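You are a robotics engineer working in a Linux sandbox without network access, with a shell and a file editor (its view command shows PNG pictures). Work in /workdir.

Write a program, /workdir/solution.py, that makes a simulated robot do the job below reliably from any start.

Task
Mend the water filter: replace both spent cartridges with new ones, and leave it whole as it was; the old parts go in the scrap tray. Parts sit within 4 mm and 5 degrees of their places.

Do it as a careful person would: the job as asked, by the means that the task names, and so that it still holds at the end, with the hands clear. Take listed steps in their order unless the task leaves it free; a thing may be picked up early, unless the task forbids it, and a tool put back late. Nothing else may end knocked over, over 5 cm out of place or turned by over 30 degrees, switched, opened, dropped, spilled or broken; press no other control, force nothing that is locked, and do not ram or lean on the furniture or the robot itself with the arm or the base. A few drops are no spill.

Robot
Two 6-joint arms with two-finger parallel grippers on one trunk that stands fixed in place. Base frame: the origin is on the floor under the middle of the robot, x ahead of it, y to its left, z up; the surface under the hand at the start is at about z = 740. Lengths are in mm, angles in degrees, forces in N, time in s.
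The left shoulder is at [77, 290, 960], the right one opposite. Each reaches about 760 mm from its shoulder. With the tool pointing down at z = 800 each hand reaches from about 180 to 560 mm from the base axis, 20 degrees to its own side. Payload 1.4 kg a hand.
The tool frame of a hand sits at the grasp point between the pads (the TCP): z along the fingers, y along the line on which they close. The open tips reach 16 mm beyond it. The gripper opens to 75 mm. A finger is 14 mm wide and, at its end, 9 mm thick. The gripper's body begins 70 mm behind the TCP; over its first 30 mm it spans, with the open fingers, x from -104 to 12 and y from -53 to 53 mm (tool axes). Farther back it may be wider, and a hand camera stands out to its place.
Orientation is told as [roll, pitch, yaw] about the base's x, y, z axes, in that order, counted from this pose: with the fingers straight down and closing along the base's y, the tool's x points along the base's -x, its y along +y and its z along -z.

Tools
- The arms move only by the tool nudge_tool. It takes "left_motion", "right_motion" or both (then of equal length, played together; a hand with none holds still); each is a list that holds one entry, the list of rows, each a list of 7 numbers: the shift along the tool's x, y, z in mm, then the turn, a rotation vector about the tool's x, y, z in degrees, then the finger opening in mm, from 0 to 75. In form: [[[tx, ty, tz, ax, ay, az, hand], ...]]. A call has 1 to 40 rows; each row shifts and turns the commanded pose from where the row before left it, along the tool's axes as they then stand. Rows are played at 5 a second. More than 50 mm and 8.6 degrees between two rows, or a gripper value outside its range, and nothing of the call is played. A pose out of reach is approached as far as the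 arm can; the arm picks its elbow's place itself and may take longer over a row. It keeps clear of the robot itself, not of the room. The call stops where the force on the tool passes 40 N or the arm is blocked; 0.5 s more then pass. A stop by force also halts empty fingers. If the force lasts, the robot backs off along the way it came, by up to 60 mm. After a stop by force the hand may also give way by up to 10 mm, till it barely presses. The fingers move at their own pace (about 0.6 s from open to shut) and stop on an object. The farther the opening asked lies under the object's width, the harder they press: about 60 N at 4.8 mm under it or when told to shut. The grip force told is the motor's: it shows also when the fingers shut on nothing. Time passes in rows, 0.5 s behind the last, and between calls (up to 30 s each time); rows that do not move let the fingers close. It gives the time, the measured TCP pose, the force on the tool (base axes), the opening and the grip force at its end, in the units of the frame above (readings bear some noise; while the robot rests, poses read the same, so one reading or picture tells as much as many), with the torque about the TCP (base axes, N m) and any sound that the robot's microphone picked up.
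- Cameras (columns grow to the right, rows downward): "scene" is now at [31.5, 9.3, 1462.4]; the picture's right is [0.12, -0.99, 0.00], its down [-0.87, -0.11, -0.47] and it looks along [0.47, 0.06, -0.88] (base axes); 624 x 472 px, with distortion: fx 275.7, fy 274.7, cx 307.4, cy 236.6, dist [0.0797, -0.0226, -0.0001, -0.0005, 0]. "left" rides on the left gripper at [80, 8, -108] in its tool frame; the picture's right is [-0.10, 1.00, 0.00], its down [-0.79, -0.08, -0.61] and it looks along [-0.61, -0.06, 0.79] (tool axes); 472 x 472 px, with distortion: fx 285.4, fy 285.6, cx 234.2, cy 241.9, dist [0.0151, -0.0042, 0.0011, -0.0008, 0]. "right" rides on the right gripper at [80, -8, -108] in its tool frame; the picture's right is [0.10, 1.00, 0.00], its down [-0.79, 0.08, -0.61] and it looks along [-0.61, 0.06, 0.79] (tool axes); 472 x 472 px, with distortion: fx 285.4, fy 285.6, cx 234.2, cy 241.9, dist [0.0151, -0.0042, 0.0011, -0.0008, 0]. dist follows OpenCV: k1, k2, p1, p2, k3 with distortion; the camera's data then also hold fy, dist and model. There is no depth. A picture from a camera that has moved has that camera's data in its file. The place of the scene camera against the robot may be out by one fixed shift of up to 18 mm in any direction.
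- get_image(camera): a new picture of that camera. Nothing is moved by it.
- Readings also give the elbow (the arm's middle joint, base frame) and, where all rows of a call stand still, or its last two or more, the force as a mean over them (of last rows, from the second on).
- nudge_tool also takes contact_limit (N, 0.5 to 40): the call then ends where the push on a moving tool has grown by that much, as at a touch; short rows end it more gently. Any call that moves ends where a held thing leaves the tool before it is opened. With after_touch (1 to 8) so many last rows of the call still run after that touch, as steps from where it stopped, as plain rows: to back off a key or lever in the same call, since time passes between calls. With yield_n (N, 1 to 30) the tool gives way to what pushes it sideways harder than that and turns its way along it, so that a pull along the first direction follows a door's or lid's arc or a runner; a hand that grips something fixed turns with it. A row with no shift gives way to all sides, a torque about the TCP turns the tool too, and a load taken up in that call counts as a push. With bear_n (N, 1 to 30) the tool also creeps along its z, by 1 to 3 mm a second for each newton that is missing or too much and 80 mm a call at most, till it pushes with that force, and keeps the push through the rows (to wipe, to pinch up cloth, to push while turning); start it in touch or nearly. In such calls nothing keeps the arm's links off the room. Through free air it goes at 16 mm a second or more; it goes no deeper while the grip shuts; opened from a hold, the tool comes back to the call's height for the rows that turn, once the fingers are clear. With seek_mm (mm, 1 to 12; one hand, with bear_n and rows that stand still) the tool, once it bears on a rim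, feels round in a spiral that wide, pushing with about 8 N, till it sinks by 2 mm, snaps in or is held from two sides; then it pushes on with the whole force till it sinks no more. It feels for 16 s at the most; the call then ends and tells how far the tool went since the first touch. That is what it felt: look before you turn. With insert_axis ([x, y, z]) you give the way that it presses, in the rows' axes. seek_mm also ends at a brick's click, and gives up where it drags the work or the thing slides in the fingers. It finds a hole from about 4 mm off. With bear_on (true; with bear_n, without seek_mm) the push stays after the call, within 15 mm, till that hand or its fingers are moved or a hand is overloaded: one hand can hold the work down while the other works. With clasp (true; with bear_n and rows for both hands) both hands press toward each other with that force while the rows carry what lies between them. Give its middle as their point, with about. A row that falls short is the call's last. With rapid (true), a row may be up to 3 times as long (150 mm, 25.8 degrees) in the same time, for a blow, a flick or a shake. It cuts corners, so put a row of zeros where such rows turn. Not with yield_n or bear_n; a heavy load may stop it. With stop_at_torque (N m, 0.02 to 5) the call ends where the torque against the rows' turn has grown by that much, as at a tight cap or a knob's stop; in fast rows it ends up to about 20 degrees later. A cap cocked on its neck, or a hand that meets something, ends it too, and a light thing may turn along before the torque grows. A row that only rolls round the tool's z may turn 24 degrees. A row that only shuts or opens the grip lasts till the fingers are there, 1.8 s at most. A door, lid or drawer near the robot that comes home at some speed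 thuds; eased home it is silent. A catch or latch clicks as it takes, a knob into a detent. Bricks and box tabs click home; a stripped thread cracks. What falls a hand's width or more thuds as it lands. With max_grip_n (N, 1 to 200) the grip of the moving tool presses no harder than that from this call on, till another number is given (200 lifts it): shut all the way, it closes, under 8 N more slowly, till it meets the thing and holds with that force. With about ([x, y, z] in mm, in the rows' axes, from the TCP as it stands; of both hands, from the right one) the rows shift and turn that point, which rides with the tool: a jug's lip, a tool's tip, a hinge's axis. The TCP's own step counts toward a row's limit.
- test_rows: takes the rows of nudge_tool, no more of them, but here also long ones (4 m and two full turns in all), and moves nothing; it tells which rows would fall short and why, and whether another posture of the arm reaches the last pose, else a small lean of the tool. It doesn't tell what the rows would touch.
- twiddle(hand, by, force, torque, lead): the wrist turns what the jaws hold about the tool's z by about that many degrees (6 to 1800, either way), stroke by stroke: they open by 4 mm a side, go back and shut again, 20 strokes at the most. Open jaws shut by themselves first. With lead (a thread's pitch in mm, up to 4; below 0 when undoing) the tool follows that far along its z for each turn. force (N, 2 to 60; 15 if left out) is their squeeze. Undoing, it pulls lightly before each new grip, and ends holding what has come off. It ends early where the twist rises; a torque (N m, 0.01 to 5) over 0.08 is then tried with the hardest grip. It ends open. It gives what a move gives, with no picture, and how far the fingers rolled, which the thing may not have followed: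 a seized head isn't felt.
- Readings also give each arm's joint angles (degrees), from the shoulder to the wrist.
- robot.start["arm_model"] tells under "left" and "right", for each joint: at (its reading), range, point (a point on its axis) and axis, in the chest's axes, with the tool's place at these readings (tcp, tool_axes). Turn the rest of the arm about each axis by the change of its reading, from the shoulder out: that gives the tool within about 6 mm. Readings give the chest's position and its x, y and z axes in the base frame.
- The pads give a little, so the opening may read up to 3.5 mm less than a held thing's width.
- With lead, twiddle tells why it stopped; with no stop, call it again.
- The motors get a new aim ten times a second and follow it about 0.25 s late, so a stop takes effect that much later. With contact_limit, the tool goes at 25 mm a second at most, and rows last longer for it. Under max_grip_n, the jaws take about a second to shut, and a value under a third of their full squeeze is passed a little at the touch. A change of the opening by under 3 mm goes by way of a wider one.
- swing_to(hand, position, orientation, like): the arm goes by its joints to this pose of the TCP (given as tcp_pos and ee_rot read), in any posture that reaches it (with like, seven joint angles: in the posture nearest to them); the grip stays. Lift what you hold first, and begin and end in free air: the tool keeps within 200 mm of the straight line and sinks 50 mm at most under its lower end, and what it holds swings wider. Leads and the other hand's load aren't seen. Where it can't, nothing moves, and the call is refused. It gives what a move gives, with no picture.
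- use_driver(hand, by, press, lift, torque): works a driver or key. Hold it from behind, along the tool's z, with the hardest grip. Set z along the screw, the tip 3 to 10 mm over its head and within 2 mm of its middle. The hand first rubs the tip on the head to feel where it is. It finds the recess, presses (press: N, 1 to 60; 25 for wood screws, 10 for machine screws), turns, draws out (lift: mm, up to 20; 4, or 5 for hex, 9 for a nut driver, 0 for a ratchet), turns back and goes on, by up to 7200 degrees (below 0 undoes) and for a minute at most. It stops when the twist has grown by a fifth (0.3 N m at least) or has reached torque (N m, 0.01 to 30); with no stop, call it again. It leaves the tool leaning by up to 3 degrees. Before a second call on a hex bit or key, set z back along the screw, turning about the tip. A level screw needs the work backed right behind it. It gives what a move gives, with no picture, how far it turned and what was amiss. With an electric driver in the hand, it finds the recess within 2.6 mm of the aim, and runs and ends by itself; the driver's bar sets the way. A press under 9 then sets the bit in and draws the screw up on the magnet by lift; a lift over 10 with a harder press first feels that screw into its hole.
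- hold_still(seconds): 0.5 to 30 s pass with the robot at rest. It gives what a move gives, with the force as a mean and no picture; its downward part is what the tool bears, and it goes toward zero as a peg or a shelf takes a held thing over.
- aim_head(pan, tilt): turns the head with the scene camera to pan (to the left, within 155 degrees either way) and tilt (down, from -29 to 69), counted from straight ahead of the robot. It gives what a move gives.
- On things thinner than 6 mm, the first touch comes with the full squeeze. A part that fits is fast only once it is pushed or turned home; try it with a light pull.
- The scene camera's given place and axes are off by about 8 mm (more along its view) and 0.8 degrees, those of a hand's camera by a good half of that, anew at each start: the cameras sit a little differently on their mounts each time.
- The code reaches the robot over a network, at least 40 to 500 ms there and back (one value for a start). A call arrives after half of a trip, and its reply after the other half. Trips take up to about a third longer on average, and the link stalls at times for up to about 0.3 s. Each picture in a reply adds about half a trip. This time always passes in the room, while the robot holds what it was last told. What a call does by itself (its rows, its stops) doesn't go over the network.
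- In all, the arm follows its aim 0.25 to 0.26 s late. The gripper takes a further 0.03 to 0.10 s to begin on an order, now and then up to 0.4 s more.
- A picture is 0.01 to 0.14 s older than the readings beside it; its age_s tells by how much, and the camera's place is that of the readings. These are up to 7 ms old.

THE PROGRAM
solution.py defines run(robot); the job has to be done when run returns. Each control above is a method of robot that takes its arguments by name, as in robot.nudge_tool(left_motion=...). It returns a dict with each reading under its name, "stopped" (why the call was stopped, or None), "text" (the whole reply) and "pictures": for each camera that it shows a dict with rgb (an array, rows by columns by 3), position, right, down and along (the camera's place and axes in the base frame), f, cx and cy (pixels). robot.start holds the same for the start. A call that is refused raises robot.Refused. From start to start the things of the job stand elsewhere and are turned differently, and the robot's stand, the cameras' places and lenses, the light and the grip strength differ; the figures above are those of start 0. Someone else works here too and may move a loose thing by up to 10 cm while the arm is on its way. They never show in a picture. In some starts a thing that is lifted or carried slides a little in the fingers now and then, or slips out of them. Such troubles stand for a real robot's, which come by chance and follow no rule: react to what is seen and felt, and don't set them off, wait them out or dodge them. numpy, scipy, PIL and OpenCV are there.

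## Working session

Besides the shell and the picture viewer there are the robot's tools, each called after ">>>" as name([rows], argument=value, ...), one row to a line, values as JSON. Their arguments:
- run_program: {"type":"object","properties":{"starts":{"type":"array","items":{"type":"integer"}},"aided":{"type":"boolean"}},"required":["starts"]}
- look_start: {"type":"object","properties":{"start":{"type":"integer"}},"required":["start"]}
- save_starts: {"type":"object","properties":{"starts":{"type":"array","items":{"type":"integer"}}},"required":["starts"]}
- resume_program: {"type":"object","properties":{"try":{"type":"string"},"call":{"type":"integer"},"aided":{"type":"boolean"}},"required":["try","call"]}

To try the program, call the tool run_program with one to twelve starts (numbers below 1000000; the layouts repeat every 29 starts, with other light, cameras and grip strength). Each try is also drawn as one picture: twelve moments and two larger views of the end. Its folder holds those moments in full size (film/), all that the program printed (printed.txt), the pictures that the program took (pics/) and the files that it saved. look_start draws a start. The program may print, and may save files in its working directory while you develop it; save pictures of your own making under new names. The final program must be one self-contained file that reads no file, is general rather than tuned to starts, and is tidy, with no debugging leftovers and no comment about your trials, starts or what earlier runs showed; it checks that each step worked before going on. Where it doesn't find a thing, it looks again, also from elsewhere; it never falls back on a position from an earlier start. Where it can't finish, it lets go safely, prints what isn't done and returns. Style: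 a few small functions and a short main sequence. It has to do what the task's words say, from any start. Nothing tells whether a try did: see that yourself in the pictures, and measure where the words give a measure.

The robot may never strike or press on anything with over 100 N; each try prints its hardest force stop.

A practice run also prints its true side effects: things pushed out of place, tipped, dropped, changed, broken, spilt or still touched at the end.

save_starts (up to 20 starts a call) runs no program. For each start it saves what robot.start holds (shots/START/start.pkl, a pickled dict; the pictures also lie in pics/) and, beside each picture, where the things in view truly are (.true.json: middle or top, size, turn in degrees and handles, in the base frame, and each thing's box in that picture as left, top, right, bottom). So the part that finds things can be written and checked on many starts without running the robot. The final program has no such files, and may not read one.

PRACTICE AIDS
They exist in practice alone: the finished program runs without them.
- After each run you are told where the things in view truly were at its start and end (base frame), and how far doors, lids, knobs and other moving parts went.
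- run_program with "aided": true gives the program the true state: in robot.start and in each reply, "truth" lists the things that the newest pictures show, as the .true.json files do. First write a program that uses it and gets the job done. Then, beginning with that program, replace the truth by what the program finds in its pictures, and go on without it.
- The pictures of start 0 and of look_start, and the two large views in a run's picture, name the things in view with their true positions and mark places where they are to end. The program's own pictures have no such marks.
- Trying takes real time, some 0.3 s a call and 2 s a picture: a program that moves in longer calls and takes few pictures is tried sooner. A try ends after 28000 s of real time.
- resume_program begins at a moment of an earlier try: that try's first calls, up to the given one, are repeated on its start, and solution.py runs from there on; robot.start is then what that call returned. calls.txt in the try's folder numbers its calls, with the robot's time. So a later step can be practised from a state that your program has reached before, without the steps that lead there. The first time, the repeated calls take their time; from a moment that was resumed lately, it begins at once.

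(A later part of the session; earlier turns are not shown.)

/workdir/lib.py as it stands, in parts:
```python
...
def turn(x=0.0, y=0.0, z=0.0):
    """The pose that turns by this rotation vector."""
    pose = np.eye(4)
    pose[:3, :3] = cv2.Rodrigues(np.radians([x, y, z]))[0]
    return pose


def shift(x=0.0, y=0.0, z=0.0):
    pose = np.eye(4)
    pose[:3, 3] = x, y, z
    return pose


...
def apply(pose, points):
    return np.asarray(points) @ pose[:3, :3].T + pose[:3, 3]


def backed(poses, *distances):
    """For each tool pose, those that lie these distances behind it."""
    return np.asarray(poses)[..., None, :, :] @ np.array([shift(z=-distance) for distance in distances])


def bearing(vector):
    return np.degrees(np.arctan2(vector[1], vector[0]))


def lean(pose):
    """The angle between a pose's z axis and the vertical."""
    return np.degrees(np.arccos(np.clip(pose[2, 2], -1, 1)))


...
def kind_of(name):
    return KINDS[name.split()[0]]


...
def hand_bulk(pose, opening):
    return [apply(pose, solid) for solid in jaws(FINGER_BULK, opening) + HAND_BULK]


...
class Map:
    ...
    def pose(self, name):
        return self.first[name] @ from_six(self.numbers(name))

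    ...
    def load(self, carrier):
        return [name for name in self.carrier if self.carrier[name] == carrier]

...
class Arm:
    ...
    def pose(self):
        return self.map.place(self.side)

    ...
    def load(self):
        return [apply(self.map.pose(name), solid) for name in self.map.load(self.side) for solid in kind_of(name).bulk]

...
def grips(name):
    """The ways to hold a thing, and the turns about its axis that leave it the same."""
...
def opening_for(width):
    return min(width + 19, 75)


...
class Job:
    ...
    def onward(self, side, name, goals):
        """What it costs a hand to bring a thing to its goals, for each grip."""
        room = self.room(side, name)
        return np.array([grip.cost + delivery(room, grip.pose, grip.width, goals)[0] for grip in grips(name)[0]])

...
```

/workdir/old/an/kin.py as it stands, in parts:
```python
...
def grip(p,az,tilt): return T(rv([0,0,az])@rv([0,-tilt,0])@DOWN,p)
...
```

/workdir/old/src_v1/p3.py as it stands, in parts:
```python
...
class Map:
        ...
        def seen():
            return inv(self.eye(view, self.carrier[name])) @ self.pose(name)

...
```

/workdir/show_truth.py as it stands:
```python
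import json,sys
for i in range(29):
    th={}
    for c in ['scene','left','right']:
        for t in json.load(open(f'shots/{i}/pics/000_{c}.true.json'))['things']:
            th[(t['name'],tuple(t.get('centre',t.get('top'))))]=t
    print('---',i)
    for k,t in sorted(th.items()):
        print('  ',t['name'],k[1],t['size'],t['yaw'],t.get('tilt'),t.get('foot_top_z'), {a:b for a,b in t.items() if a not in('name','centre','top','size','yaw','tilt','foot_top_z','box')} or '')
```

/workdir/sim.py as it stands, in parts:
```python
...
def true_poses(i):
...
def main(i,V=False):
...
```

```bash
cd /workdir; cat lay.py; cat sim.py; cat sim.sh; python3 show_truth.py | head -40
```

```text
import json,numpy as np
def things(i):
    th={}
    for c in ['scene','left','right']:
        for t in json.load(open(f'/workdir/shots/{i}/pics/000_{c}.true.json'))['things']:
            th[(t['name'],tuple(t.get('centre',t.get('top'))))]=t
    return list(th.values())
if __name__=='__main__':
  for i in range(29):
    T=things(i);g=lambda n:[t for t in T if t['name']==n]
    f=lambda t:'(%d,%d,%d y%d t%s)'%(*t['centre'],t['yaw'],t.get('tilt'))
    print(i,'hood',*map(f,g('filter hood')),'tray',*[t['centre'][:2] for t in g('scrap tray')],'leaf',*[(t['centre'][:2],t['yaw']) for t in g('filter leaflet')],'fresh',*map(f,g('fresh cartridge')),'hold',*[(t['centre'][:2],t['yaw']) for t in g('cartridge holder')],set(t['name'] for t in T)-{'filter hood','scrap tray','filter leaflet','fresh cartridge','cartridge holder','spent cartridge','water filter','filter scrap'} or '')
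"""kinematic test of the planner on true layouts"""
from off import *
import os
def true_poses(i):
    T=lay.things(i);g=lambda n:[t for t in T if t['name']==n];P={}
    h=g('filter hood')[0];P['filter']=shift(*h['centre'][:2],740)@turn(z=h['yaw'])
    t=g('scrap tray');P['tray']=shift(*t[0]['centre'][:2],740)@turn(z=t[0]['yaw'])
    old=pickle.load(open(f'v/poses{i}.pkl','rb')) if os.path.exists(f'v/poses{i}.pkl') else {}
    fix=P['filter']@inv(old['filter']) if old else None
    for n,k in(('leaflet','filter leaflet'),('holder','cartridge holder')):
        t=g(k)
        if t: P[n]=shift(*t[0]['centre'][:2],740)@turn(z=t[0]['yaw'])
        elif n in old: P[n]=fix@old[n]
        elif n=='leaflet': P[n]=shift(h['centre'][0]+215,h['centre'][1],740)@turn(z=-90)
    for k,t in enumerate(g('fresh cartridge')):
        p=shift(*t['centre'])@shift(z=46)
        if t['tilt']>5:
            o=min((old[n] for n in FRESH),key=lambda o:norm(apply(o,(0,0,-46))-t['centre']));p=o.copy();p[:3,3]+=t['centre']-apply(o,(0,0,-46))
        P[FRESH[k]]=p
    return P
class SimRobot:
    class Refused(Exception): pass
    def __init__(s,start): s.start=start
class SimSight(Sight):
    def check_camera(s,side): return True
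    def look(s,camera,wanted=(),stray=0):
        if camera!="scene" and len(s.job.eyes)==2 and camera==s.job.eyes[1] and not s.job.notes[-1].startswith("eye") and s.map.load(s.job.eyes[0]): p=s.map.place(camera);s.job.notes.append("eye t%.0f h%.0f"%(180-lean(p),bearing(p[:3,2])))
        m=s.map;s.job.looks+=1;s.tuned|=set(SIDES)
        if not m.carrier:
            for n,p in s.P.items(): m.set(n,np.zeros(6),p)
            for n,p in MOUNTED.items(): m.set(n,np.zeros(6),m.place('filter')@p,'filter')
            f=s.P['filter'][:3,3];t=s.P['tray'][:3,3]
            s.bare=(GRID[:,0]>f[0]-120)&(GRID[:,0]<f[0]+300)&(GRID[:,1]<f[1]+380)&(GRID[:,1]>t[1]-350)
        return list(m.carrier)
class SimArm(Arm):
    def follow(s,goals,fine=1):
        s.job.rows+=len(goals)+3;s.job.calls+=1
        for q in goals:
            if np.minimum(q-LOWEST,HIGHEST-q).min()<-3: print('   OUT OF RANGE',s.side,q);break
        s.map.joints[s.side]=goals[-1];return np.zeros(6)
    def push(s,f): s.heard='snap';s.move(shift(z=-8*(f>4.5))@s.pose())
    def jaws(s,o):
        s.opening=o;s.job.rows+=4
        s.map.width[s.side]=o if o else s.job.nextw
def patch(job,V):
    og=job.grasp
    def grasp(arm,name,grip,spin):
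        job.nextw=grip.width;p=job.map.place(name)@spin@grip.pose
        job.notes.append('%s:%s%s t%.0f h%.0f'%(name[:2],arm.side[0],'LOW' if grip.pose[2,3]<-30 and name!='hood' else 'w%d'%grip.width if name=='hood' else '',180-lean(p),bearing(p[:3,2])))
        og(arm,name,grip,spin)
    job.grasp=grasp
    orl=job.release
    def release(arm):
        p=arm.pose();job.notes.append('->(%.0f,%.0f) t%.0f h%.0f l%.0f|'%(*p[:2,3],180-lean(p),bearing(p[:3,2]),lean(job.map.place(arm.held()))))
        n=arm.held();P=job.map.place(n)
        if n=='hood' : P[2,3]=770 if P[2,3]>750 else 740
        elif n in FRESH: P[2,3]-=2
        else: P[2,3]+=4
        job.map.set(n,np.zeros(6),P,arm.side)
        orl(arm)
    job.release=release
_route=Room.route
def route(s,goal,opening,load):
    t=time.time()
    try: r=_route(s,goal,opening,load)
    except Trouble:
        p=s.map.place(s.side);print('   route fail',s.side,p[:3,3],'gap %.1f'%s.gap(p,opening,load),s.map.joints[s.side],'->',goal[:3,3],'gap %.1f'%s.gap(goal,opening,load),s.map.reading(s.side,goal));raise
    if VERB: print('   route',s.side,len(r),'%.1fs'%(time.time()-t),goal[:3,3],s.map.reading(s.side,goal))
    return r
Room.route=route
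VERB='-v' in sys.argv
def persist(job,step,*names):
    try: step(job,*names)
    except Trouble as t: print('   FAIL',step.__name__,names,t);return str(t)
lib.persist=persist
def main(i,V=False):
    st=pickle.load(open(f'shots/{i}/start.pkl','rb'));lib.Sight,lib.Arm=SimSight,SimArm
    J=lib.Job;holder=[]
    def make(robot):
        job=J(robot);job.sight.P=true_poses(i);job.sight.job=job;job.rows=job.calls=job.looks=0;job.notes=[]
        for a in job.arms.values(): a.job=job
        patch(job,V);holder.append(job);return job
    lib.Job=make;t=time.time()
    lib.print=lambda *a:0
    try: lib.run(SimRobot(st))
    finally: lib.Job=J
    job=holder[0];print(i,'%.0fs rows %d looks %d'%(time.time()-t,job.rows,job.looks),' '.join(job.notes),flush=True)
    return job
if __name__=='__main__':
    for i in [int(a) for a in sys.argv[1:] if a!='-v']: main(i)
export OMP_NUM_THREADS=1; python3 sim.py 8 22 23 26 9 13 0 1 2 3 4 5 6 7 10 > /tmp/a 2>&1 & python3 sim.py 11 12 14 15 16 17 18 19 20 21 24 25 27 28 > /tmp/b 2>&1; wait; cat /tmp/a /tmp/b | sed -E 's/ eye t[0-9]+ h-?[0-9]+/ E/g; s/ h-?[0-9]+//g; s/ l[0-9]+\|/|/g; s/\([-0-9,]+\)//g; s/rows //; s/looks [0-9]+ //; s/ -> t/>/g; s/ t/ /g' | cut -c1-250
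--- 0
   cartridge holder (438.0, 179.0, 751.0) [150.0, 70.0, 22.0] -87.0 0 [740.0, 762.0] 
   filter hood (393.0, -18.0, 839.0) [135.0, 60.0, 139.0] -104.0 0 [770.0, 909.0] 
   filter leaflet (602.0, -39.0, 873.0) [420.0, 193.0, 265.0] -94.0 0 [740.0, 1005.0] 
   filter scrap (385.0, -240.0, 744.0) [134.0, 164.0] -90.0 None None 
   fresh cartridge (320.0, 189.0, 794.0) [44.0, 44.0, 109.0] -78.0 0 [740.0, 849.0] 
   fresh cartridge (357.0, 278.0, 762.0) [44.0, 44.0, 109.0] 52.0 90 [737.0, 787.0] 
   scrap tray (385.0, -240.0, 755.0) [140.0, 170.0, 30.0] -90.0 0 [740.0, 770.0] 
   spent cartridge (384.0, -54.0, 825.0) [44.0, 44.0, 109.0] -104.0 0 [770.0, 879.0] 
   spent cartridge (401.0, 18.0, 825.0) [44.0, 44.0, 109.0] -104.0 0 [770.0, 879.0] 
   water filter (383.0, -38.0, 828.0) [207.0, 99.0, 176.0] -104.0 0 [740.0, 916.0] 
--- 1
   cartridge holder (525.0, 250.0, 751.0) [150.0, 70.0, 22.0] -114.0 0 [740.0, 762.0] 
   filter hood (497.0, 45.0, 839.0) [135.0, 60.0, 139.0] -103.0 0 [770.0, 909.0] 
   filter scrap (485.0, -190.0, 744.0) [134.0, 164.0] -90.0 None None 
   fresh cartridge (422.0, 289.0, 794.0) [44.0, 44.0, 109.0] 37.0 0 [740.0, 849.0] 
   fresh cartridge (565.0, 150.0, 762.0) [44.0, 44.0, 109.0] 48.0 90 [736.0, 788.0] 
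   scrap tray (485.0, -190.0, 755.0) [140.0, 170.0, 30.0] -90.0 0 [740.0, 770.0] 
   spent cartridge (489.0, 9.0, 825.0) [44.0, 44.0, 109.0] -103.0 0 [770.0, 879.0] 
   spent cartridge (505.0, 81.0, 825.0) [44.0, 44.0, 109.0] -103.0 0 [770.0, 879.0] 
   water filter (487.0, 25.0, 828.0) [207.0, 99.0, 176.0] -103.0 0 [740.0, 916.0] 
--- 2
   cartridge holder (401.0, 203.0, 751.0) [150.0, 70.0, 22.0] -88.0 0 [740.0, 762.0] 
   filter hood (379.0, 2.0, 839.0) [135.0, 60.0, 139.0] -82.0 0 [770.0, 909.0] 
   filter leaflet (613.0, -16.0, 873.0) [420.0, 193.0, 265.0] -91.0 0 [740.0, 1005.0] 
   filter scrap (385.0, -240.0, 744.0) [134.0, 164.0] -90.0 None None 
   fresh cartridge (487.0, 276.0, 762.0) [44.0, 44.0, 109.0] 120.0 90 [737.0, 787.0] 
   fresh cartridge (527.0, 249.0, 794.0) [44.0, 44.0, 109.0] 38.0 0 [740.0, 849.0] 
   scrap tray (385.0, -240.0, 755.0) [140.0, 170.0, 30.0] -90.0 0 [740.0, 770.0] 
   spent cartridge (374.0, 39.0, 825.0) [44.0, 44.0, 109.0] -82.0 0 [770.0, 879.0] 
   spent cartridge (383.0, -34.0, 825.0) [44.0, 44.0, 109.0] -82.0 0 [770.0, 879.0] 
   water filter (377.0, -20.0, 828.0) [207.0, 99.0, 176.0] -82.0 0 [740.0, 916.0] 
--- 3
   filter hood (439.0, -43.0, 839.0) [135.0, 60.0, 139.0] -84.0 0 [770.0, 909.0] 
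   filter scrap (485.0, -290.0, 744.0) [134.0, 164.0] -90.0 None None 
   fresh cartridge (447.0, 122.0, 794.0) [44.0, 44.0, 109.0] 78.0 0 [740.0, 849.0] 
   fresh cartridge (653.0, 171.0, 762.0) [44.0, 44.0, 109.0] -98.0 90 [732.0, 791.0] 
   scrap tray (485.0, -290.0, 755.0) [140.0, 170.0, 30.0] -90.0 0 [740.0, 770.0] 
   spent cartridge (435.0, -7.0, 825.0) [44.0, 44.0, 109.0] -84.0 0 [770.0, 879.0] 
   spent cartridge (443.0, -80.0, 825.0) [44.0, 44.0, 109.0] -84.0 0 [770.0, 879.0] Traceback (most recent call last):
  File "/workdir/show_truth.py", line 9, in <module>
    print('  ',t['name'],k[1],t['size'],t['yaw'],t.get('tilt'),t.get('foot_top_z'), {a:b for a,b in t.items() if a not in('name','centre','top','size','yaw','tilt','foot_top_z','box')} or '')
    ~~~~~^^^^^^^^^^^^^^^^^^^^^^^^^^^^^^^^^^^^^^^^^^^^^^^^^^^^^^^^^^^^^^^^^^^^^^^^^^^^^^^^^^^^^^^^^^^^^^^^^^^^^^^^^^^^^^^^^^^^^^^^^^^^^^^^^^^^^^^^^^^^^^^^^^^^^^^^^^^^^^^^^^^^^^^^^^^^^^^^^^^^^^
BrokenPipeError: [Errno 32] Broken pipe
```

```bash
cd /workdir; python3 - <<'E'
import sys;sys.argv=['x']
from sim import *
for i in range(29):
    P=true_poses(i);t=P['tray'][:2,3];c=t+(0,0)
    def r(p): return '(%4.0f,%4.0f)'%tuple(p[:2,3]-c)
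    fr=[apply(P[n],(0,0,-46)) for n in FRESH if n in P]
    print('%2d tray %s filt %s %4.0f leaf %s hold %s %4.0f'%(i,t,r(P['filter']),bearing(P['filter'][:3,0]),r(P['leaflet']),r(P['holder']) if 'holder' in P else '',bearing(P['holder'][:3,0]) if 'holder' in P else 0),*['(%4.0f,%4.0f,%3.0f)'%(*(f[:2]-c),f[2]) for f in fr])
E
```

```text
 0 tray [ 385. -240.] filt (   8, 222) -104 leaf ( 217, 201) hold (  53, 419)  -87 ( -65, 429,794) ( -28, 518,762)
 1 tray [ 485. -190.] filt (  12, 235) -103 leaf ( 236, 213) hold (  40, 440) -114 ( -63, 479,794) (  80, 340,762)
 2 tray [ 385. -240.] filt (  -6, 242)  -82 leaf ( 228, 224) hold (  16, 443)  -88 ( 142, 489,794) ( 102, 516,762)
 3 tray [ 485. -290.] filt ( -46, 247)  -84 leaf ( 214, 167) hold (  56, 448)  -98 ( -38, 412,794) ( 168, 461,762)
 4 tray [ 485. -190.] filt (  36, 248)  -92 leaf ( 225, 237) hold (  35, 440)  -90 ( -73, 457,794) ( -86, 382,794)
 5 tray [ 385. -340.] filt ( -48, 221)  -91 leaf ( 219, 168) hold (  20, 419)  -57 (  63, 530,794) (  41, 440,802)
 6 tray [ 435. -240.] filt (  35, 220)  -83 leaf ( 234, 151) hold (  35, 440)  -90 ( -75, 209,794) ( -46, 423,794)
 7 tray [ 435. -190.] filt ( -20, 221)  -98 leaf ( 228, 222) hold (  35, 440)  -90 ( -51, 426,794) (  83, 248,794)
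 8 tray [ 485. -140.] filt ( -35, 246)  -97 leaf ( 212, 187) hold (  35, 440)  -90 ( -54, 440,794) (  58, 123,794)
 9 tray [ 435. -240.] filt (  15, 226)  -87 leaf ( 214, 271) hold (  35, 440)  -90 ( -50, 492,794) ( -53, 412,794)
10 tray [ 385. -240.] filt (   3, 244)  -67 leaf ( 216, 223) hold (  35, 440)  -90 ( -66, 494,794) ( -83, 394,794)
11 tray [ 435. -290.] filt (  48, 235)  -87 leaf ( 220, 120) hold     0 ( -36, 365,794) ( -67, 490,794)
12 tray [ 485. -190.] filt ( -22, 231)  -90 leaf ( 193, 231) hold (  35, 440)  -90 ( -57, 395,794) (  81, 177,794)
13 tray [ 435. -290.] filt (   1, 262)  -86 leaf ( 233, 204) hold (  35, 440)  -90 ( -50, 496,794) ( -42, 399,794)
14 tray [ 385. -340.] filt ( -47, 220)  -76 leaf ( 229, 225) hold (  35, 440)  -90 (  74, 294,794) ( -64, 435,794)
15 tray [ 435. -340.] filt ( -47, 237)  -87 leaf ( 231, 240) hold (  35, 440)  -90 (  77, 282,794) ( -69, 394,794)
16 tray [ 435. -240.] filt ( -17, 256)  -89 leaf ( 216, 165) hold (  35, 440)  -90 ( 149, 457,794) ( -71, 406,794)
17 tray [ 485. -340.] filt (  -9, 250)  -63 leaf ( 229, 242) hold (  35, 440)  -90 ( -58, 403,794) ( -43, 478,794)
18 tray [ 335. -240.] filt (  50, 213)  -91 leaf ( 232, 176) hold ( -27, 419)  -98 (  64, 414,762) ( -55, 228,794)
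19 tray [ 435. -240.] filt (  13, 250) -111 leaf ( 229, 225) hold (  35, 440)  -90 ( -30, 481,794) ( -70, 404,794)
20 tray [ 335. -290.] filt (  21, 252)  -96 leaf ( 216, 234) hold (  -1, 443)  -92 (  74, 453,762) (-103, 305,794)
21 tray [ 435. -240.] filt (  -2, 248)  -58 leaf ( 234, 211) hold (  60, 444)  -87 ( 161, 477,762) ( -29, 432,794)
22 tray [ 485. -140.] filt (  24, 224)  -88 leaf ( 234, 269) hold (  35, 440)  -90 ( 120, 469,782) ( -48, 380,794)
23 tray [ 485. -140.] filt ( -45, 226)  -91 leaf ( 230, 227) hold (  35, 440)  -90 (  66, 205,794) ( 118, 374,783)
24 tray [ 435. -240.] filt ( -38, 238)  -81 leaf ( 228, 206) hold (  35, 440)  -90 (  77, 430,794) ( -35, 395,794)
25 tray [ 385. -190.] filt ( -32, 218)  -92 leaf ( 228, 262) hold (  35, 440)  -90 ( -71, 477,794) (  66, 136,794)
26 tray [ 385. -140.] filt (  15, 229)  -77 leaf ( 221, 236) hold (  35, 440)  -90 ( -21, 489,794) ( 202, 493,794)
27 tray [ 335. -190.] filt (  11, 222)  -85 leaf ( 229, 256) hold (  35, 440)  -90 (  86, 513,794) ( -58, 378,794)
28 tray [ 435. -290.] filt ( -28, 241)  -82 leaf ( 218, 221) hold (  35, 440)  -90 ( -72, 467,794) ( 127, 483,794)
```

```bash
cd /workdir; cat > fuzz.py <<'E'
"""kinematic planner test on random layouts"""
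import sys;A=sys.argv[1:];sys.argv=sys.argv[:1]+[a for a in A if a=='-v']
import sim
from sim import *
def blk(n,p): return [apply(p,s) for s in kind_of(n).bulk]
def layout(seed):
    g=np.random.default_rng(seed);t=np.array([g.choice([335,385,435,485]),g.choice([-340,-290,-240,-240,-190,-140]),740.])
    at=lambda x,y,a:shift(*t+(x,y,0))@turn(z=a)
    while 1:
        P={'tray':at(0,0,-90),'filter':at(g.uniform(-50,50),g.uniform(213,262),np.clip(g.normal(-88,15),-120,-55)),
           'leaflet':at(g.uniform(205,236),g.uniform(120,271),g.normal(-90,2)),'holder':at(35,440,-90)}
        lying=g.random()<.35
        if lying: P['holder']=at(g.uniform(-27,60),g.uniform(419,448),g.normal(-90,12))
        if all(gap(blk(a,P[a]),blk(b,P[b]))>3 for a in P for b in P if a<b): break
    for n in FRESH:
        while 1:
            lie=lying and n==FRESH[1]
            p=at(g.uniform(-105,205),g.uniform(330 if lie or g.random()<.5 else 100,530),g.uniform(0,360))
            p=p@(shift(46,0,22)@turn(y=90) if lie else STANDING)
            if all(gap(blk(n,p),blk(b,P[b]))>(2 if lie else 25 if b!='holder' else 10) for b in P): P[n]=p;break
    return P
def show(P):
    return 'tray %s filt %s %.0f '%(P['tray'][:2,3],P['filter'][:2,3],bearing(P['filter'][:3,0]))+' '.join('%s l%.0f h%.0f'%(apply(P[n],(0,0,-46))[:2],lean(P[n]),bearing(P[n][:3,2])) for n in FRESH)
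if __name__=='__main__':
    seeds=[int(a) for a in A if a!='-v'] if len(A)!=3 or A[0]!='r' else range(int(A[1]),int(A[2])) if 0 else None
E
cat >> fuzz.py <<'E'
E
python3 - <<'E'
s=open('/workdir/fuzz.py').read()
s=s[:s.index("if __name__")]+'''if __name__=='__main__':
    seeds=range(int(A[1]),int(A[2])) if A[0]=='r' else [int(a) for a in A if a!='-v']
    for seed in seeds:
        P=layout(seed);sim.true_poses=lambda i:P;print('seed',seed,show(P));lib.CHANCE=np.random.default_rng(0);sim.main(0)
'''
open('/workdir/fuzz.py','w').write(s)
E
export OMP_NUM_THREADS=1; timeout 560 python3 fuzz.py r 0 60 > /tmp/a 2>&1 & timeout 560 python3 fuzz.py r 100 160 > /tmp/b 2>&1; wait; cat /tmp/a /tmp/b | grep -c seed; cat /tmp/a /tmp/b | grep -B1 -E "FAIL|fail|RANGE|Error" | cut -c1-220
```

```text
62
seed 122 tray [ 485. -190.] filt [452.6  41.5] -72 [659.1 307. ] l0 h0 [388.8 295.1] l90 h-7
   FAIL install ('fresh 2',) fresh 2 cannot be passed to the other hand
   FAIL let_go () fresh 2 cannot be passed to the other hand
```

```bash
cd /workdir; grep -A3 "seed 122" /tmp/b | cut -c1-700; cat /tmp/a /tmp/b | grep -A1 "l90" | grep -v "^--" | sed -E 's/ eye t[0-9]+ h-?[0-9]+/ E/g' | awk '/^seed/{printf "%s :: ", $0; next} {i=index($0,"fr:"); s=substr($0,i); sub(/ho:.*/,"",s); print s}' | sed -E 's/tray [^f]*//; s/ +/ /g; s/ l0\|/|/g' | cut -c1-260
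```

```text
seed 122 tray [ 485. -190.] filt [452.6  41.5] -72 [659.1 307. ] l0 h0 [388.8 295.1] l90 h-7
   FAIL install ('fresh 2',) fresh 2 cannot be passed to the other hand
   FAIL let_go () fresh 2 cannot be passed to the other hand
0 11s rows 786 looks 45 ho:rw59 t40 h18 ->(556,-438) t40 h-30 l0| sp:r t70 h3 eye t40 h-52 ->(488,-228) t20 h-0 l50| sp:r t55 h48 eye t40 h-47 ->(488,-152) t5 h-0 l50| fr:l t35 h-3 eye t40 h37 ->(463,7) t35 h-42 l0| fr:lLOW t10 h173
seed 2 filt [464.8 -37.1] -120 [620.4 224.8] l0 h0 [411.2 47.7] l90 h-107 :: fr:l t35 h-10 E ->(446,-68) t35 h-75| fr:rLOW t10 h73 fr:l t39 h-49 E ->(482,-4) t35 h-45| 
seed 3 filt [458.7 -87.7] -97 [676.4 119.7] l0 h0 [389.4 131.4] l90 h135 :: fr:l t45 h-19 E ->(454,-123) t45 h-52| fr:lLOW t10 h-45 fr:r t39 h49 E ->(461,-51) t35 h-7| 
seed 4 filt [436.1 120.8] -78 [371.4 288.7] l0 h0 [343. 373.] l90 h-167 :: fr:l t35 h45 E ->(443,86) t35 h-48| fr:lLOW t5 h-167 fr:r t48 h68 E ->(427,157) t45 h12| 
seed 5 filt [465.8 48.3] -82 [348.8 26.7] l0 h0 [486. 227.3] l90 h73 :: fr:l t35 h-43 E ->(470,13) t35 h-52| fr:l t20 h-107 E ->(460,85) t70 h-67| 
seed 6 filt [369.3 -8.9] -90 [583.4 197.6] l0 h0 [474.5 114.5] l90 h67 :: fr:l t45 h-28 E ->(368,-45) t45 h-45| fr:lLOW t5 h67 fr:r t79 h41 E ->(368,27) t15 h45| 
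seed 13 filt [520.5 112.7] -87 [396. 97.9] l0 h0 [396.9 375.7] l90 h-33 :: fr:l t35 h-33 E ->(522,77) t35 h-57| fr:lLOW t29 h118 E ->(516,153) t65 h-57| 
seed 15 filt [516.6 39.9] -102 [641.6 314.9] l0 h0 [661.7 233.5] l90 h-12 :: fr:l t35 h7 E ->(508,5) t35 h-57| fr:lLOW t35 h-12 fr:r t71 h60 E ->(523,76) t55 h-12| 
seed 21 filt [395.6 57.8] -63 [280.1 234.4] l0 h0 [342.9 174. ] l90 h-129 :: fr:r t35 h79 E ->(411,25) t35 h-18| fr:lLOW t20 h-129 fr:r t66 h68 E ->(377,90) t35 h12| 
seed 23 filt [349.1 29.3] -120 [308.5 238.7] l0 h0 [241.3 282.6] l90 h105 :: fr:r t35 h65 E ->(366,61) t35 h15| fr:rLOW t35 h105 fr:l t62 h-79 E ->(331,-1) t35 h-105| 
seed 26 filt [458.4 -23.7] -65 [660.4 273.5] l0 h0 [400.1 215.3] l90 h-117 :: fr:l t35 h-8 E ->(473,-56) t35 h-50| fr:l t35 h63 E ->(442,10) t55 h-35| 
seed 27 filt [316.4 28.9] -104 [403.4 338.9] l0 h0 [430.7 202.3] l90 h-75 :: fr:l t35 h-20 E ->(307,-5) t35 h-74| fr:lLOW t5 h-75 fr:r t51 h54 E ->(324,64) t15 h31| 
seed 106 filt [389. 79.] -55 [580.7 264. ] l0 h0 [537.4 233.8] l90 h-79 :: fr:l t35 h-10 E ->(409,50) t35 h-40| fr:lLOW t5 h-79 fr:r t67 h93 E ->(366,109) t25 h20| 
seed 112 filt [369.4 -87.9] -85 [387.9 152.2] l0 h0 [241. 87.] l90 h177 :: fr:l t35 h-6 E ->(372,-123) t35 h-55| fr:lLOW t20 h177 fr:r t79 h47 E ->(365,-53) t15 h50| 
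seed 113 filt [ 350.1 -119.9] -120 [480.1 182.2] l0 h0 [461.8 30.4] l90 h111 :: fr:l t35 h-9 E ->(332,-150) t35 h-90| fr:lLOW t40 h-69 E ->(369,-86) t50 h-120| 
seed 119 filt [408.2 113.1] -91 [553.1 324.2] l0 h0 [306.8 320.6] l90 h10 :: fr:l t35 h10 E ->(406,78) t35 h-61| fr:l t20 h-170 E ->(409,151) t70 h-76| 
seed 122 filt [452.6 41.5] -72 [659.1 307. ] l0 h0 [388.8 295.1] l90 h-7 :: FAIL install ('fresh 2',) fresh 2 cannot be passed to the other hand
seed 123 filt [290.4 33.8] -85 [498.1 313.2] l0 h0 [283.8 202.5] l90 h5 :: fr:l t35 h-22 E ->(293,-1) t35 h-70| fr:lLOW t25 h-175 E ->(288,75) t65 h-100| 
seed 126 filt [ 388.1 -120.9] -82 [462.7 148.6] l0 h0 [517. 114.3] l90 h-151 :: fr:l t35 h-24 E ->(393,-156) t35 h-67| fr:rLOW t40 h29 E ->(382,-83) t50 h-52| 
```

```bash
cd /workdir; cat > t4.py <<'E'
import sys;sys.argv=['x']
from fuzz import *
holds,spins=grips('fresh 1')
ours=[solid for pose in backed(np.eye(4),0,35) for solid in hand_bulk(pose,opening_for(43))]
for g in holds:
    held=inv(g.pose)
    row=[]
    for h in holds:
        n=sum(gap(ours,hand_bulk(held@s@h.pose,opening_for(43)))>2 for s in spins);row.append(n)
    print(ps(g.pose) if 0 else '%s t%.0f h%.0f'%(g.pose[:3,3],180-lean(g.pose),bearing(g.pose[:3,2])),row)
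P=layout(122);sim.true_poses=lambda i:P
og=Job.meeting
def meeting(s,giver,taker,name,goals):
    print('grip',s.grip.pose[:3,3],180-lean(s.grip.pose),bearing(s.grip.pose[:3,2]),s.onward(taker,name,goals),s.onward(giver,name,goals));return og(s,giver,taker,name,goals)
Job.meeting=meeting
sim.main(0)
E
python3 t4.py 2>&1 | sed 's/np.int64//g' | cut -c1-330
```

```text
[ -1.9   0.  -14.5] t15 h0 [(0), (0), (0), (0), (0), (0), (0), (0), (0), (0), (0), (10), (13), (24), (24), (24), (24), (24)]
[ -1.8   0.  -14.8] t25 h0 [(0), (0), (0), (0), (0), (0), (0), (0), (0), (0), (0), (15), (9), (19), (24), (24), (24), (24)]
[ -1.6   0.  -15.1] t35 h0 [(0), (0), (0), (0), (0), (0), (0), (0), (0), (1), (0), (15), (7), (19), (15), (21), (24), (24)]
[ -1.4   0.  -15.4] t45 h0 [(0), (0), (0), (0), (0), (0), (0), (0), (0), (5), (0), (15), (0), (19), (17), (21), (19), (21)]
[ -1.1   0.  -15.6] t55 h0 [(0), (0), (0), (0), (0), (0), (0), (0), (0), (5), (0), (15), (0), (17), (17), (21), (19), (21)]
[ -0.7   0.  -15.9] t70 h0 [(0), (0), (0), (0), (0), (0), (0), (0), (0), (11), (0), (15), (0), (17), (15), (19), (17), (21)]
[ -4.3   0.  -49. ] t50 h0 [(0), (0), (0), (0), (0), (0), (0), (0), (0), (0), (0), (0), (0), (6), (0), (8), (4), (8)]
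[  1.8   0.  -45.9] t50 h180 [(0), (0), (0), (0), (0), (0), (0), (0), (0), (0), (0), (0), (0), (0), (0), (0), (0), (2)]
[ -4.5   0.  -50.1] t65 h0 [(0), (0), (0), (0), (0), (0), (0), (0), (0), (0), (0), (0), (0), (0), (0), (6), (0), (8)]
[  2.8   0.  -46.5] t65 h180 [(0), (0), (1), (5), (5), (11), (0), (0), (0), (0), (0), (0), (0), (0), (0), (0), (0), (0)]
[ -4.3   0.  -51.3] t80 h0 [(0), (0), (0), (0), (0), (0), (0), (0), (0), (0), (0), (0), (0), (0), (0), (0), (0), (6)]
[  3.6   0.  -47.3] t80 h180 [(10), (15), (15), (15), (15), (15), (0), (0), (0), (0), (0), (0), (0), (0), (0), (0), (0), (0)]
[ -3.8   0.  -52.3] t95 h0 [(13), (9), (5), (0), (0), (0), (0), (0), (0), (0), (0), (0), (0), (0), (0), (0), (0), (0)]
[  4.2   0.  -48.4] t95 h180 [(22), (19), (19), (19), (17), (17), (6), (0), (0), (0), (0), (0), (0), (0), (0), (0), (0), (0)]
[ -3.1   0.  -53.2] t110 h0 [(24), (24), (15), (17), (17), (13), (0), (0), (0), (0), (0), (0), (0), (0), (0), (0), (0), (0)]
[  4.4   0.  -49.5] t110 h180 [(24), (24), (21), (21), (21), (19), (8), (0), (6), (0), (0), (0), (0), (0), (0), (0), (0), (0)]
[ -2.1   0.  -53.9] t125 h0 [(24), (24), (24), (19), (19), (17), (2), (0), (0), (0), (0), (0), (0), (0), (0), (0), (0), (0)]
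[  4.4   0.  -50.7] t125 h180 [(24), (24), (24), (21), (21), (21), (8), (4), (8), (0), (6), (0), (0), (0), (0), (0), (0), (0)]
grip [ -4.3   0.  -51.3] 79.99999999999999 0.0 [inf 1.4 0.9 1.2 1.5 2.2 2.4 3.6 2.4 inf inf inf inf inf inf inf inf inf] [1.2 0.8 0.5 0.9 1.6 2.7 2.3 3.  3.  3.8 inf inf inf inf inf inf inf inf]
   FAIL install ('fresh 2',) fresh 2 cannot be passed to the other hand
grip [ -4.3   0.  -51.3] 79.99999999999999 0.0 [3.2 3.  2.9 3.5 4.5 6.3 5.4 5.2 inf inf inf inf inf inf inf inf inf inf] [3.  2.8 2.8 3.5 4.2 5.4 4.9 8.  inf inf inf inf inf inf inf inf inf inf]
   FAIL let_go () fresh 2 cannot be passed to the other hand
0 14s rows 786 looks 45 ho:rw59 t40 h18 ->(556,-438) t40 h-30 l0| sp:r t70 h3 eye t40 h-52 ->(488,-228) t20 h-0 l50| sp:r t55 h48 eye t40 h-47 ->(488,-152) t5 h-0 l50| fr:l t35 h-3 eye t40 h37 ->(463,7) t35 h-42 l0| fr:lLOW t10 h173
```

```bash
cd /workdir; ls -d runs/01[5-9]* runs/02* | wc -l; for f in $(grep -l "left the tool" runs/*/trace.txt); do echo $f; grep -B3 "left the tool" $f | sed -E 's/ +/ /g; s/miss.*F/F/' | cut -c1-120; done
```

```text
75
runs/018_start1/trace.txt
141 314 =settle l F[2 0 0] w62.0
142 316 =jaws 0 F[ 1 -1 0] w43.1
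143 318 =move (419,286,855 t35 h-0) l F[ 0 0 -3] w43.1
144 321 !! stopped in row 7 (left hand): the held thing left the tool; the commanded pose is now the measured one None 
runs/018_start18/trace.txt
 25 86 =move (374,-29,911 t30 h-2) r F[0 2 0] w74.9
 25 86 =settle r F[0 2 0] w74.9
 26 87 =jaws 0 F[2 2 2] w59.3
 27 90 !! stopped in row 7 (right hand): the held thing left the tool; the commanded pose is now the measured one None 
runs/020_start45/trace.txt
 29 85 =move (412,19,936 t40 h2) r F[ 2 3 -2] w59.3
 30 89 =move (412,19,1046 t40 h2) r F[-2 -2 -3] w59.3
 31 89 =look right fir hod(0,2,-0|0)[in hand [ -0.1 -5.2 141.5] l1] fr2 ERR fresh2(-3,3,1|1)
 32 97 !! stopped in row 26 (right hand): the held thing left the tool; the commanded pose is now the measured one thud 
runs/020_start48/trace.txt
 32 105 =settle r F[ 0 1 -2] w13.2
 33 105 =look right hod(3,-2,-1|1)[in hand [ 6.3 0.6 140.9] l1] try(3,1,-0|0) let(1,3,0|0) ERR hood(-3,-6,-0|-1) tray(2,
 34 108 =move (475,-524,896 t40 h31) r F[-1 1 -1] w0.0
 35 110 !! stopped in row 1 (right hand): the held thing left the tool; the commanded pose is now the measured one None 
runs/020_start49/trace.txt
 27 83 =settle r F[1 2 0] w75.2
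 28 85 =jaws 0 F[1 1 0] w59.4
 29 87 =move (350,-37,934 t30 h-7) r F[ 0 0 -2] w59.4
 30 89 !! stopped in row 9 (right hand): the held thing left the tool; the commanded pose is now the measured one None 
runs/021_start55/trace.txt
 30 80 =settle r F[ 0 -1 0] w75.4
 31 81 =jaws 0 F[0 2 2] w59.3
 32 83 =move (391,92,934 t40 h13) r F[ 1 2 -2] w59.3
 33 86 !! stopped in row 9 (right hand): the held thing left the tool; the commanded pose is now the measured one None 
--
116 258 =settle r F[-1 -2 0] w62.4
117 259 =jaws 0 F[-1 -1 0] w42.8
118 261 =move (389,130,879 t45 h58) r F[ 3 3 -9] w42.8
119 264 !! stopped in row 10 (right hand): the held thing left the tool; the commanded pose is now the measured one pop 
runs/024_start74/trace.txt
201 388 =move (437,-562,881 t40 h-29) r F[-1 0 0] w74.7
202 389 =settle r F[-2 1 -1] w74.7
203 391 =jaws 0 F[-1 1 1] w59.1
204 393 !! stopped in row 7 (right hand): the held thing left the tool; the commanded pose is now the measured one None 
```

```bash
cd /workdir; grep -H TROUBLE runs/01[89]*/trace.txt runs/02*/trace.txt | sed -E 's/runs\///; s/\/trace.txt//; s/ +/ /g' | awk '{k=$1; sub(/:.*/,"",k); $1="";$2="";$3=""; if($0 ~ /TROUBLE/) sub(/TROUBLE/,""); a[k]=a[k] ";" $0} END{for(k in a) print k, a[k]}' | sort | sed -E 's/ +/ /g' | cut -c1-230; cat sim2.py | head -40
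```

```text
018_start1 ; tray is not where it was; the left arm was stopped; filter is not where it was; filter is not where it was; filter is not where it was; filter is not where it was; filter is not where it was; not found: fresh 1
018_start18 ; the right arm was stopped; not found: hood; not found: hood; not found: hood; not found: hood; not found: hood
018_start22 ; filter is not where it was; filter is not where it was; filter is not where it was; filter is not where it was; filter is not where it was; filter is not where it was
018_start23 ; not found: leaflet; not found: leaflet; not found: leaflet; not found: leaflet; filter is not where it was; filter is not where it was
018_start7 ; filter is not where it was; filter is not where it was; filter is not where it was; filter is not where it was; filter is not where it was; filter is not where it was
019_start1 ; filter is not where it was; filter is not where it was; filter is not where it was; filter is not where it was; filter is not where it was; filter is not where it was
019_start18 ; tray is not where it was
019_start22 ; tray is not where it was; tray is not where it was
019_start23 ; the cartridge did not click; the left arm was stopped; the left arm was stopped; the left arm was stopped; the left arm was stopped; the left arm was stopped; the left arm was stopped
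019_start7 ; the left arm was stopped; the left arm was stopped; the left arm was stopped; the left arm was stopped; the left arm was stopped; the left arm was stopped
019_start8 ; the left arm was stopped; the left arm was stopped; the left arm was stopped; the left arm was stopped; the left arm was stopped; the left arm was stopped
020_start43 ; the right arm was stopped; the right arm was stopped
020_start45 ; the right arm was stopped; no hand can take hood; no hand can take hood; no hand can take hood; no hand can take hood; no hand can take hood
020_start48 ; the right arm was stopped
020_start49 ; the right arm was stopped
021_start36 ; filter is not where it was
021_start37 ; the right arm finds no free way; hood cannot be brought to its place; hood cannot be brought to its place; hood cannot be brought to its place; hood cannot be brought to its place; hood cannot be brought to its place
021_start51 ; tray is not where it was
021_start55 ; the right arm was stopped; the right arm was stopped
024_start74 ; the right arm was stopped
"""kinematic test: a hood that lies on the table"""
import sim
from sim import *
def trial(i,seed):
    rng=np.random.default_rng(seed)
    def run(robot):
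        job=lib.Job(robot);job.sight.look('scene')
        for a in job.arms.values(): a.rest()
        f=job.map.place('filter')[:3,3]
        while 1:
            p=shift(f[0]+rng.uniform(-80,150),f[1]+rng.uniform(-560,-200),740)@turn(z=rng.uniform(0,360))@shift(0,60,29.5)@turn(x=rng.choice([90,-90])*0+90)
            if gap([apply(p,s) for s in kind_of('hood').bulk],job.map.bulk(set(job.map.carrier)-{'hood'}))>3: break
        job.map.set('hood',np.zeros(6),p);job.notes.append('lying %s handle->%.0f:'%(p[:2,3].round(),bearing(p[:3,2])))
        for n in SPENT: job.map.set(n,np.zeros(6),job.map.place(n),'filter')
        lib.persist(job,lib.put_on_hood)
    lib.run=run;sim.main(i)
for i in sys.argv[1:]:
    for s in range(3): trial(int(i),int(i)*10+s)
```

```bash
cd /workdir; grep -H -E "look.*(NEW|\([-0-9]+,[-0-9]+,[-0-9]+\|)" runs/02[0-4]*/trace.txt | sed -E 's/ ERR.*//' | python3 -c "
import sys,re
for l in sys.stdin:
    m=re.match(r'runs/(\S+)/trace.txt: *(\d+)',l)
    for n,x,y,z in re.findall(r' (\w\w\w)\((-?\d+),(-?\d+),(-?\d+)\|',l):
        if (int(x)**2+int(y)**2)**.5>22 and int(m[2])>24 and n[:2]!='sp': print(m[1],m[2],n,x,y,z)
"
```

```text
020_start45 38 hod -50 152 26
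021_start36 241 hod 25 -4 5
```

```bash
cd /workdir; cat > jump.py <<'E'
import pickle,sys,glob,numpy as np,os
for d in sorted(sum([glob.glob('runs/%s*'%a) for a in sys.argv[1:]],[])):
    if not os.path.exists(d+'/log.pkl'): continue
    L=pickle.load(open(d+'/log.pkl','rb'));seen={};
    for i,(n,k,r) in enumerate(L):
        if 'truth' not in r or n not in('get_image','start'): continue
        for t in r['truth']:
            if 'centre' not in t or t['name'] in('spent cartridge','door lever'): continue
            c=np.array(t['centre']);rest=t['foot_top_z'][0]<=740.5
            if not rest: continue
            S=seen.setdefault(t['name'],[])
            if not any(np.linalg.norm(c-s)<12 for s in S):
                S.append(c)
                if len(S)>(2 if 'fresh' in t['name'] else 1): print(d[5:],i,t['name'],[s.tolist() for s in S],t['tilt'])
E
python3 jump.py 019 02
```

```text
019_start8 281 filter hood [[556.0, -448.0, 809.0], [557.0, -489.0, 809.0]] 0
020_start48 68 filter hood [[474.0, -512.0, 809.0], [476.0, -556.0, 809.0]] 0
021_start37 259 filter hood [[559.0, -450.0, 809.0], [522.0, -529.0, 809.0]] 0
024_start74 208 filter hood [[444.0, -566.0, 809.0], [458.0, -567.0, 809.0]] 0
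```

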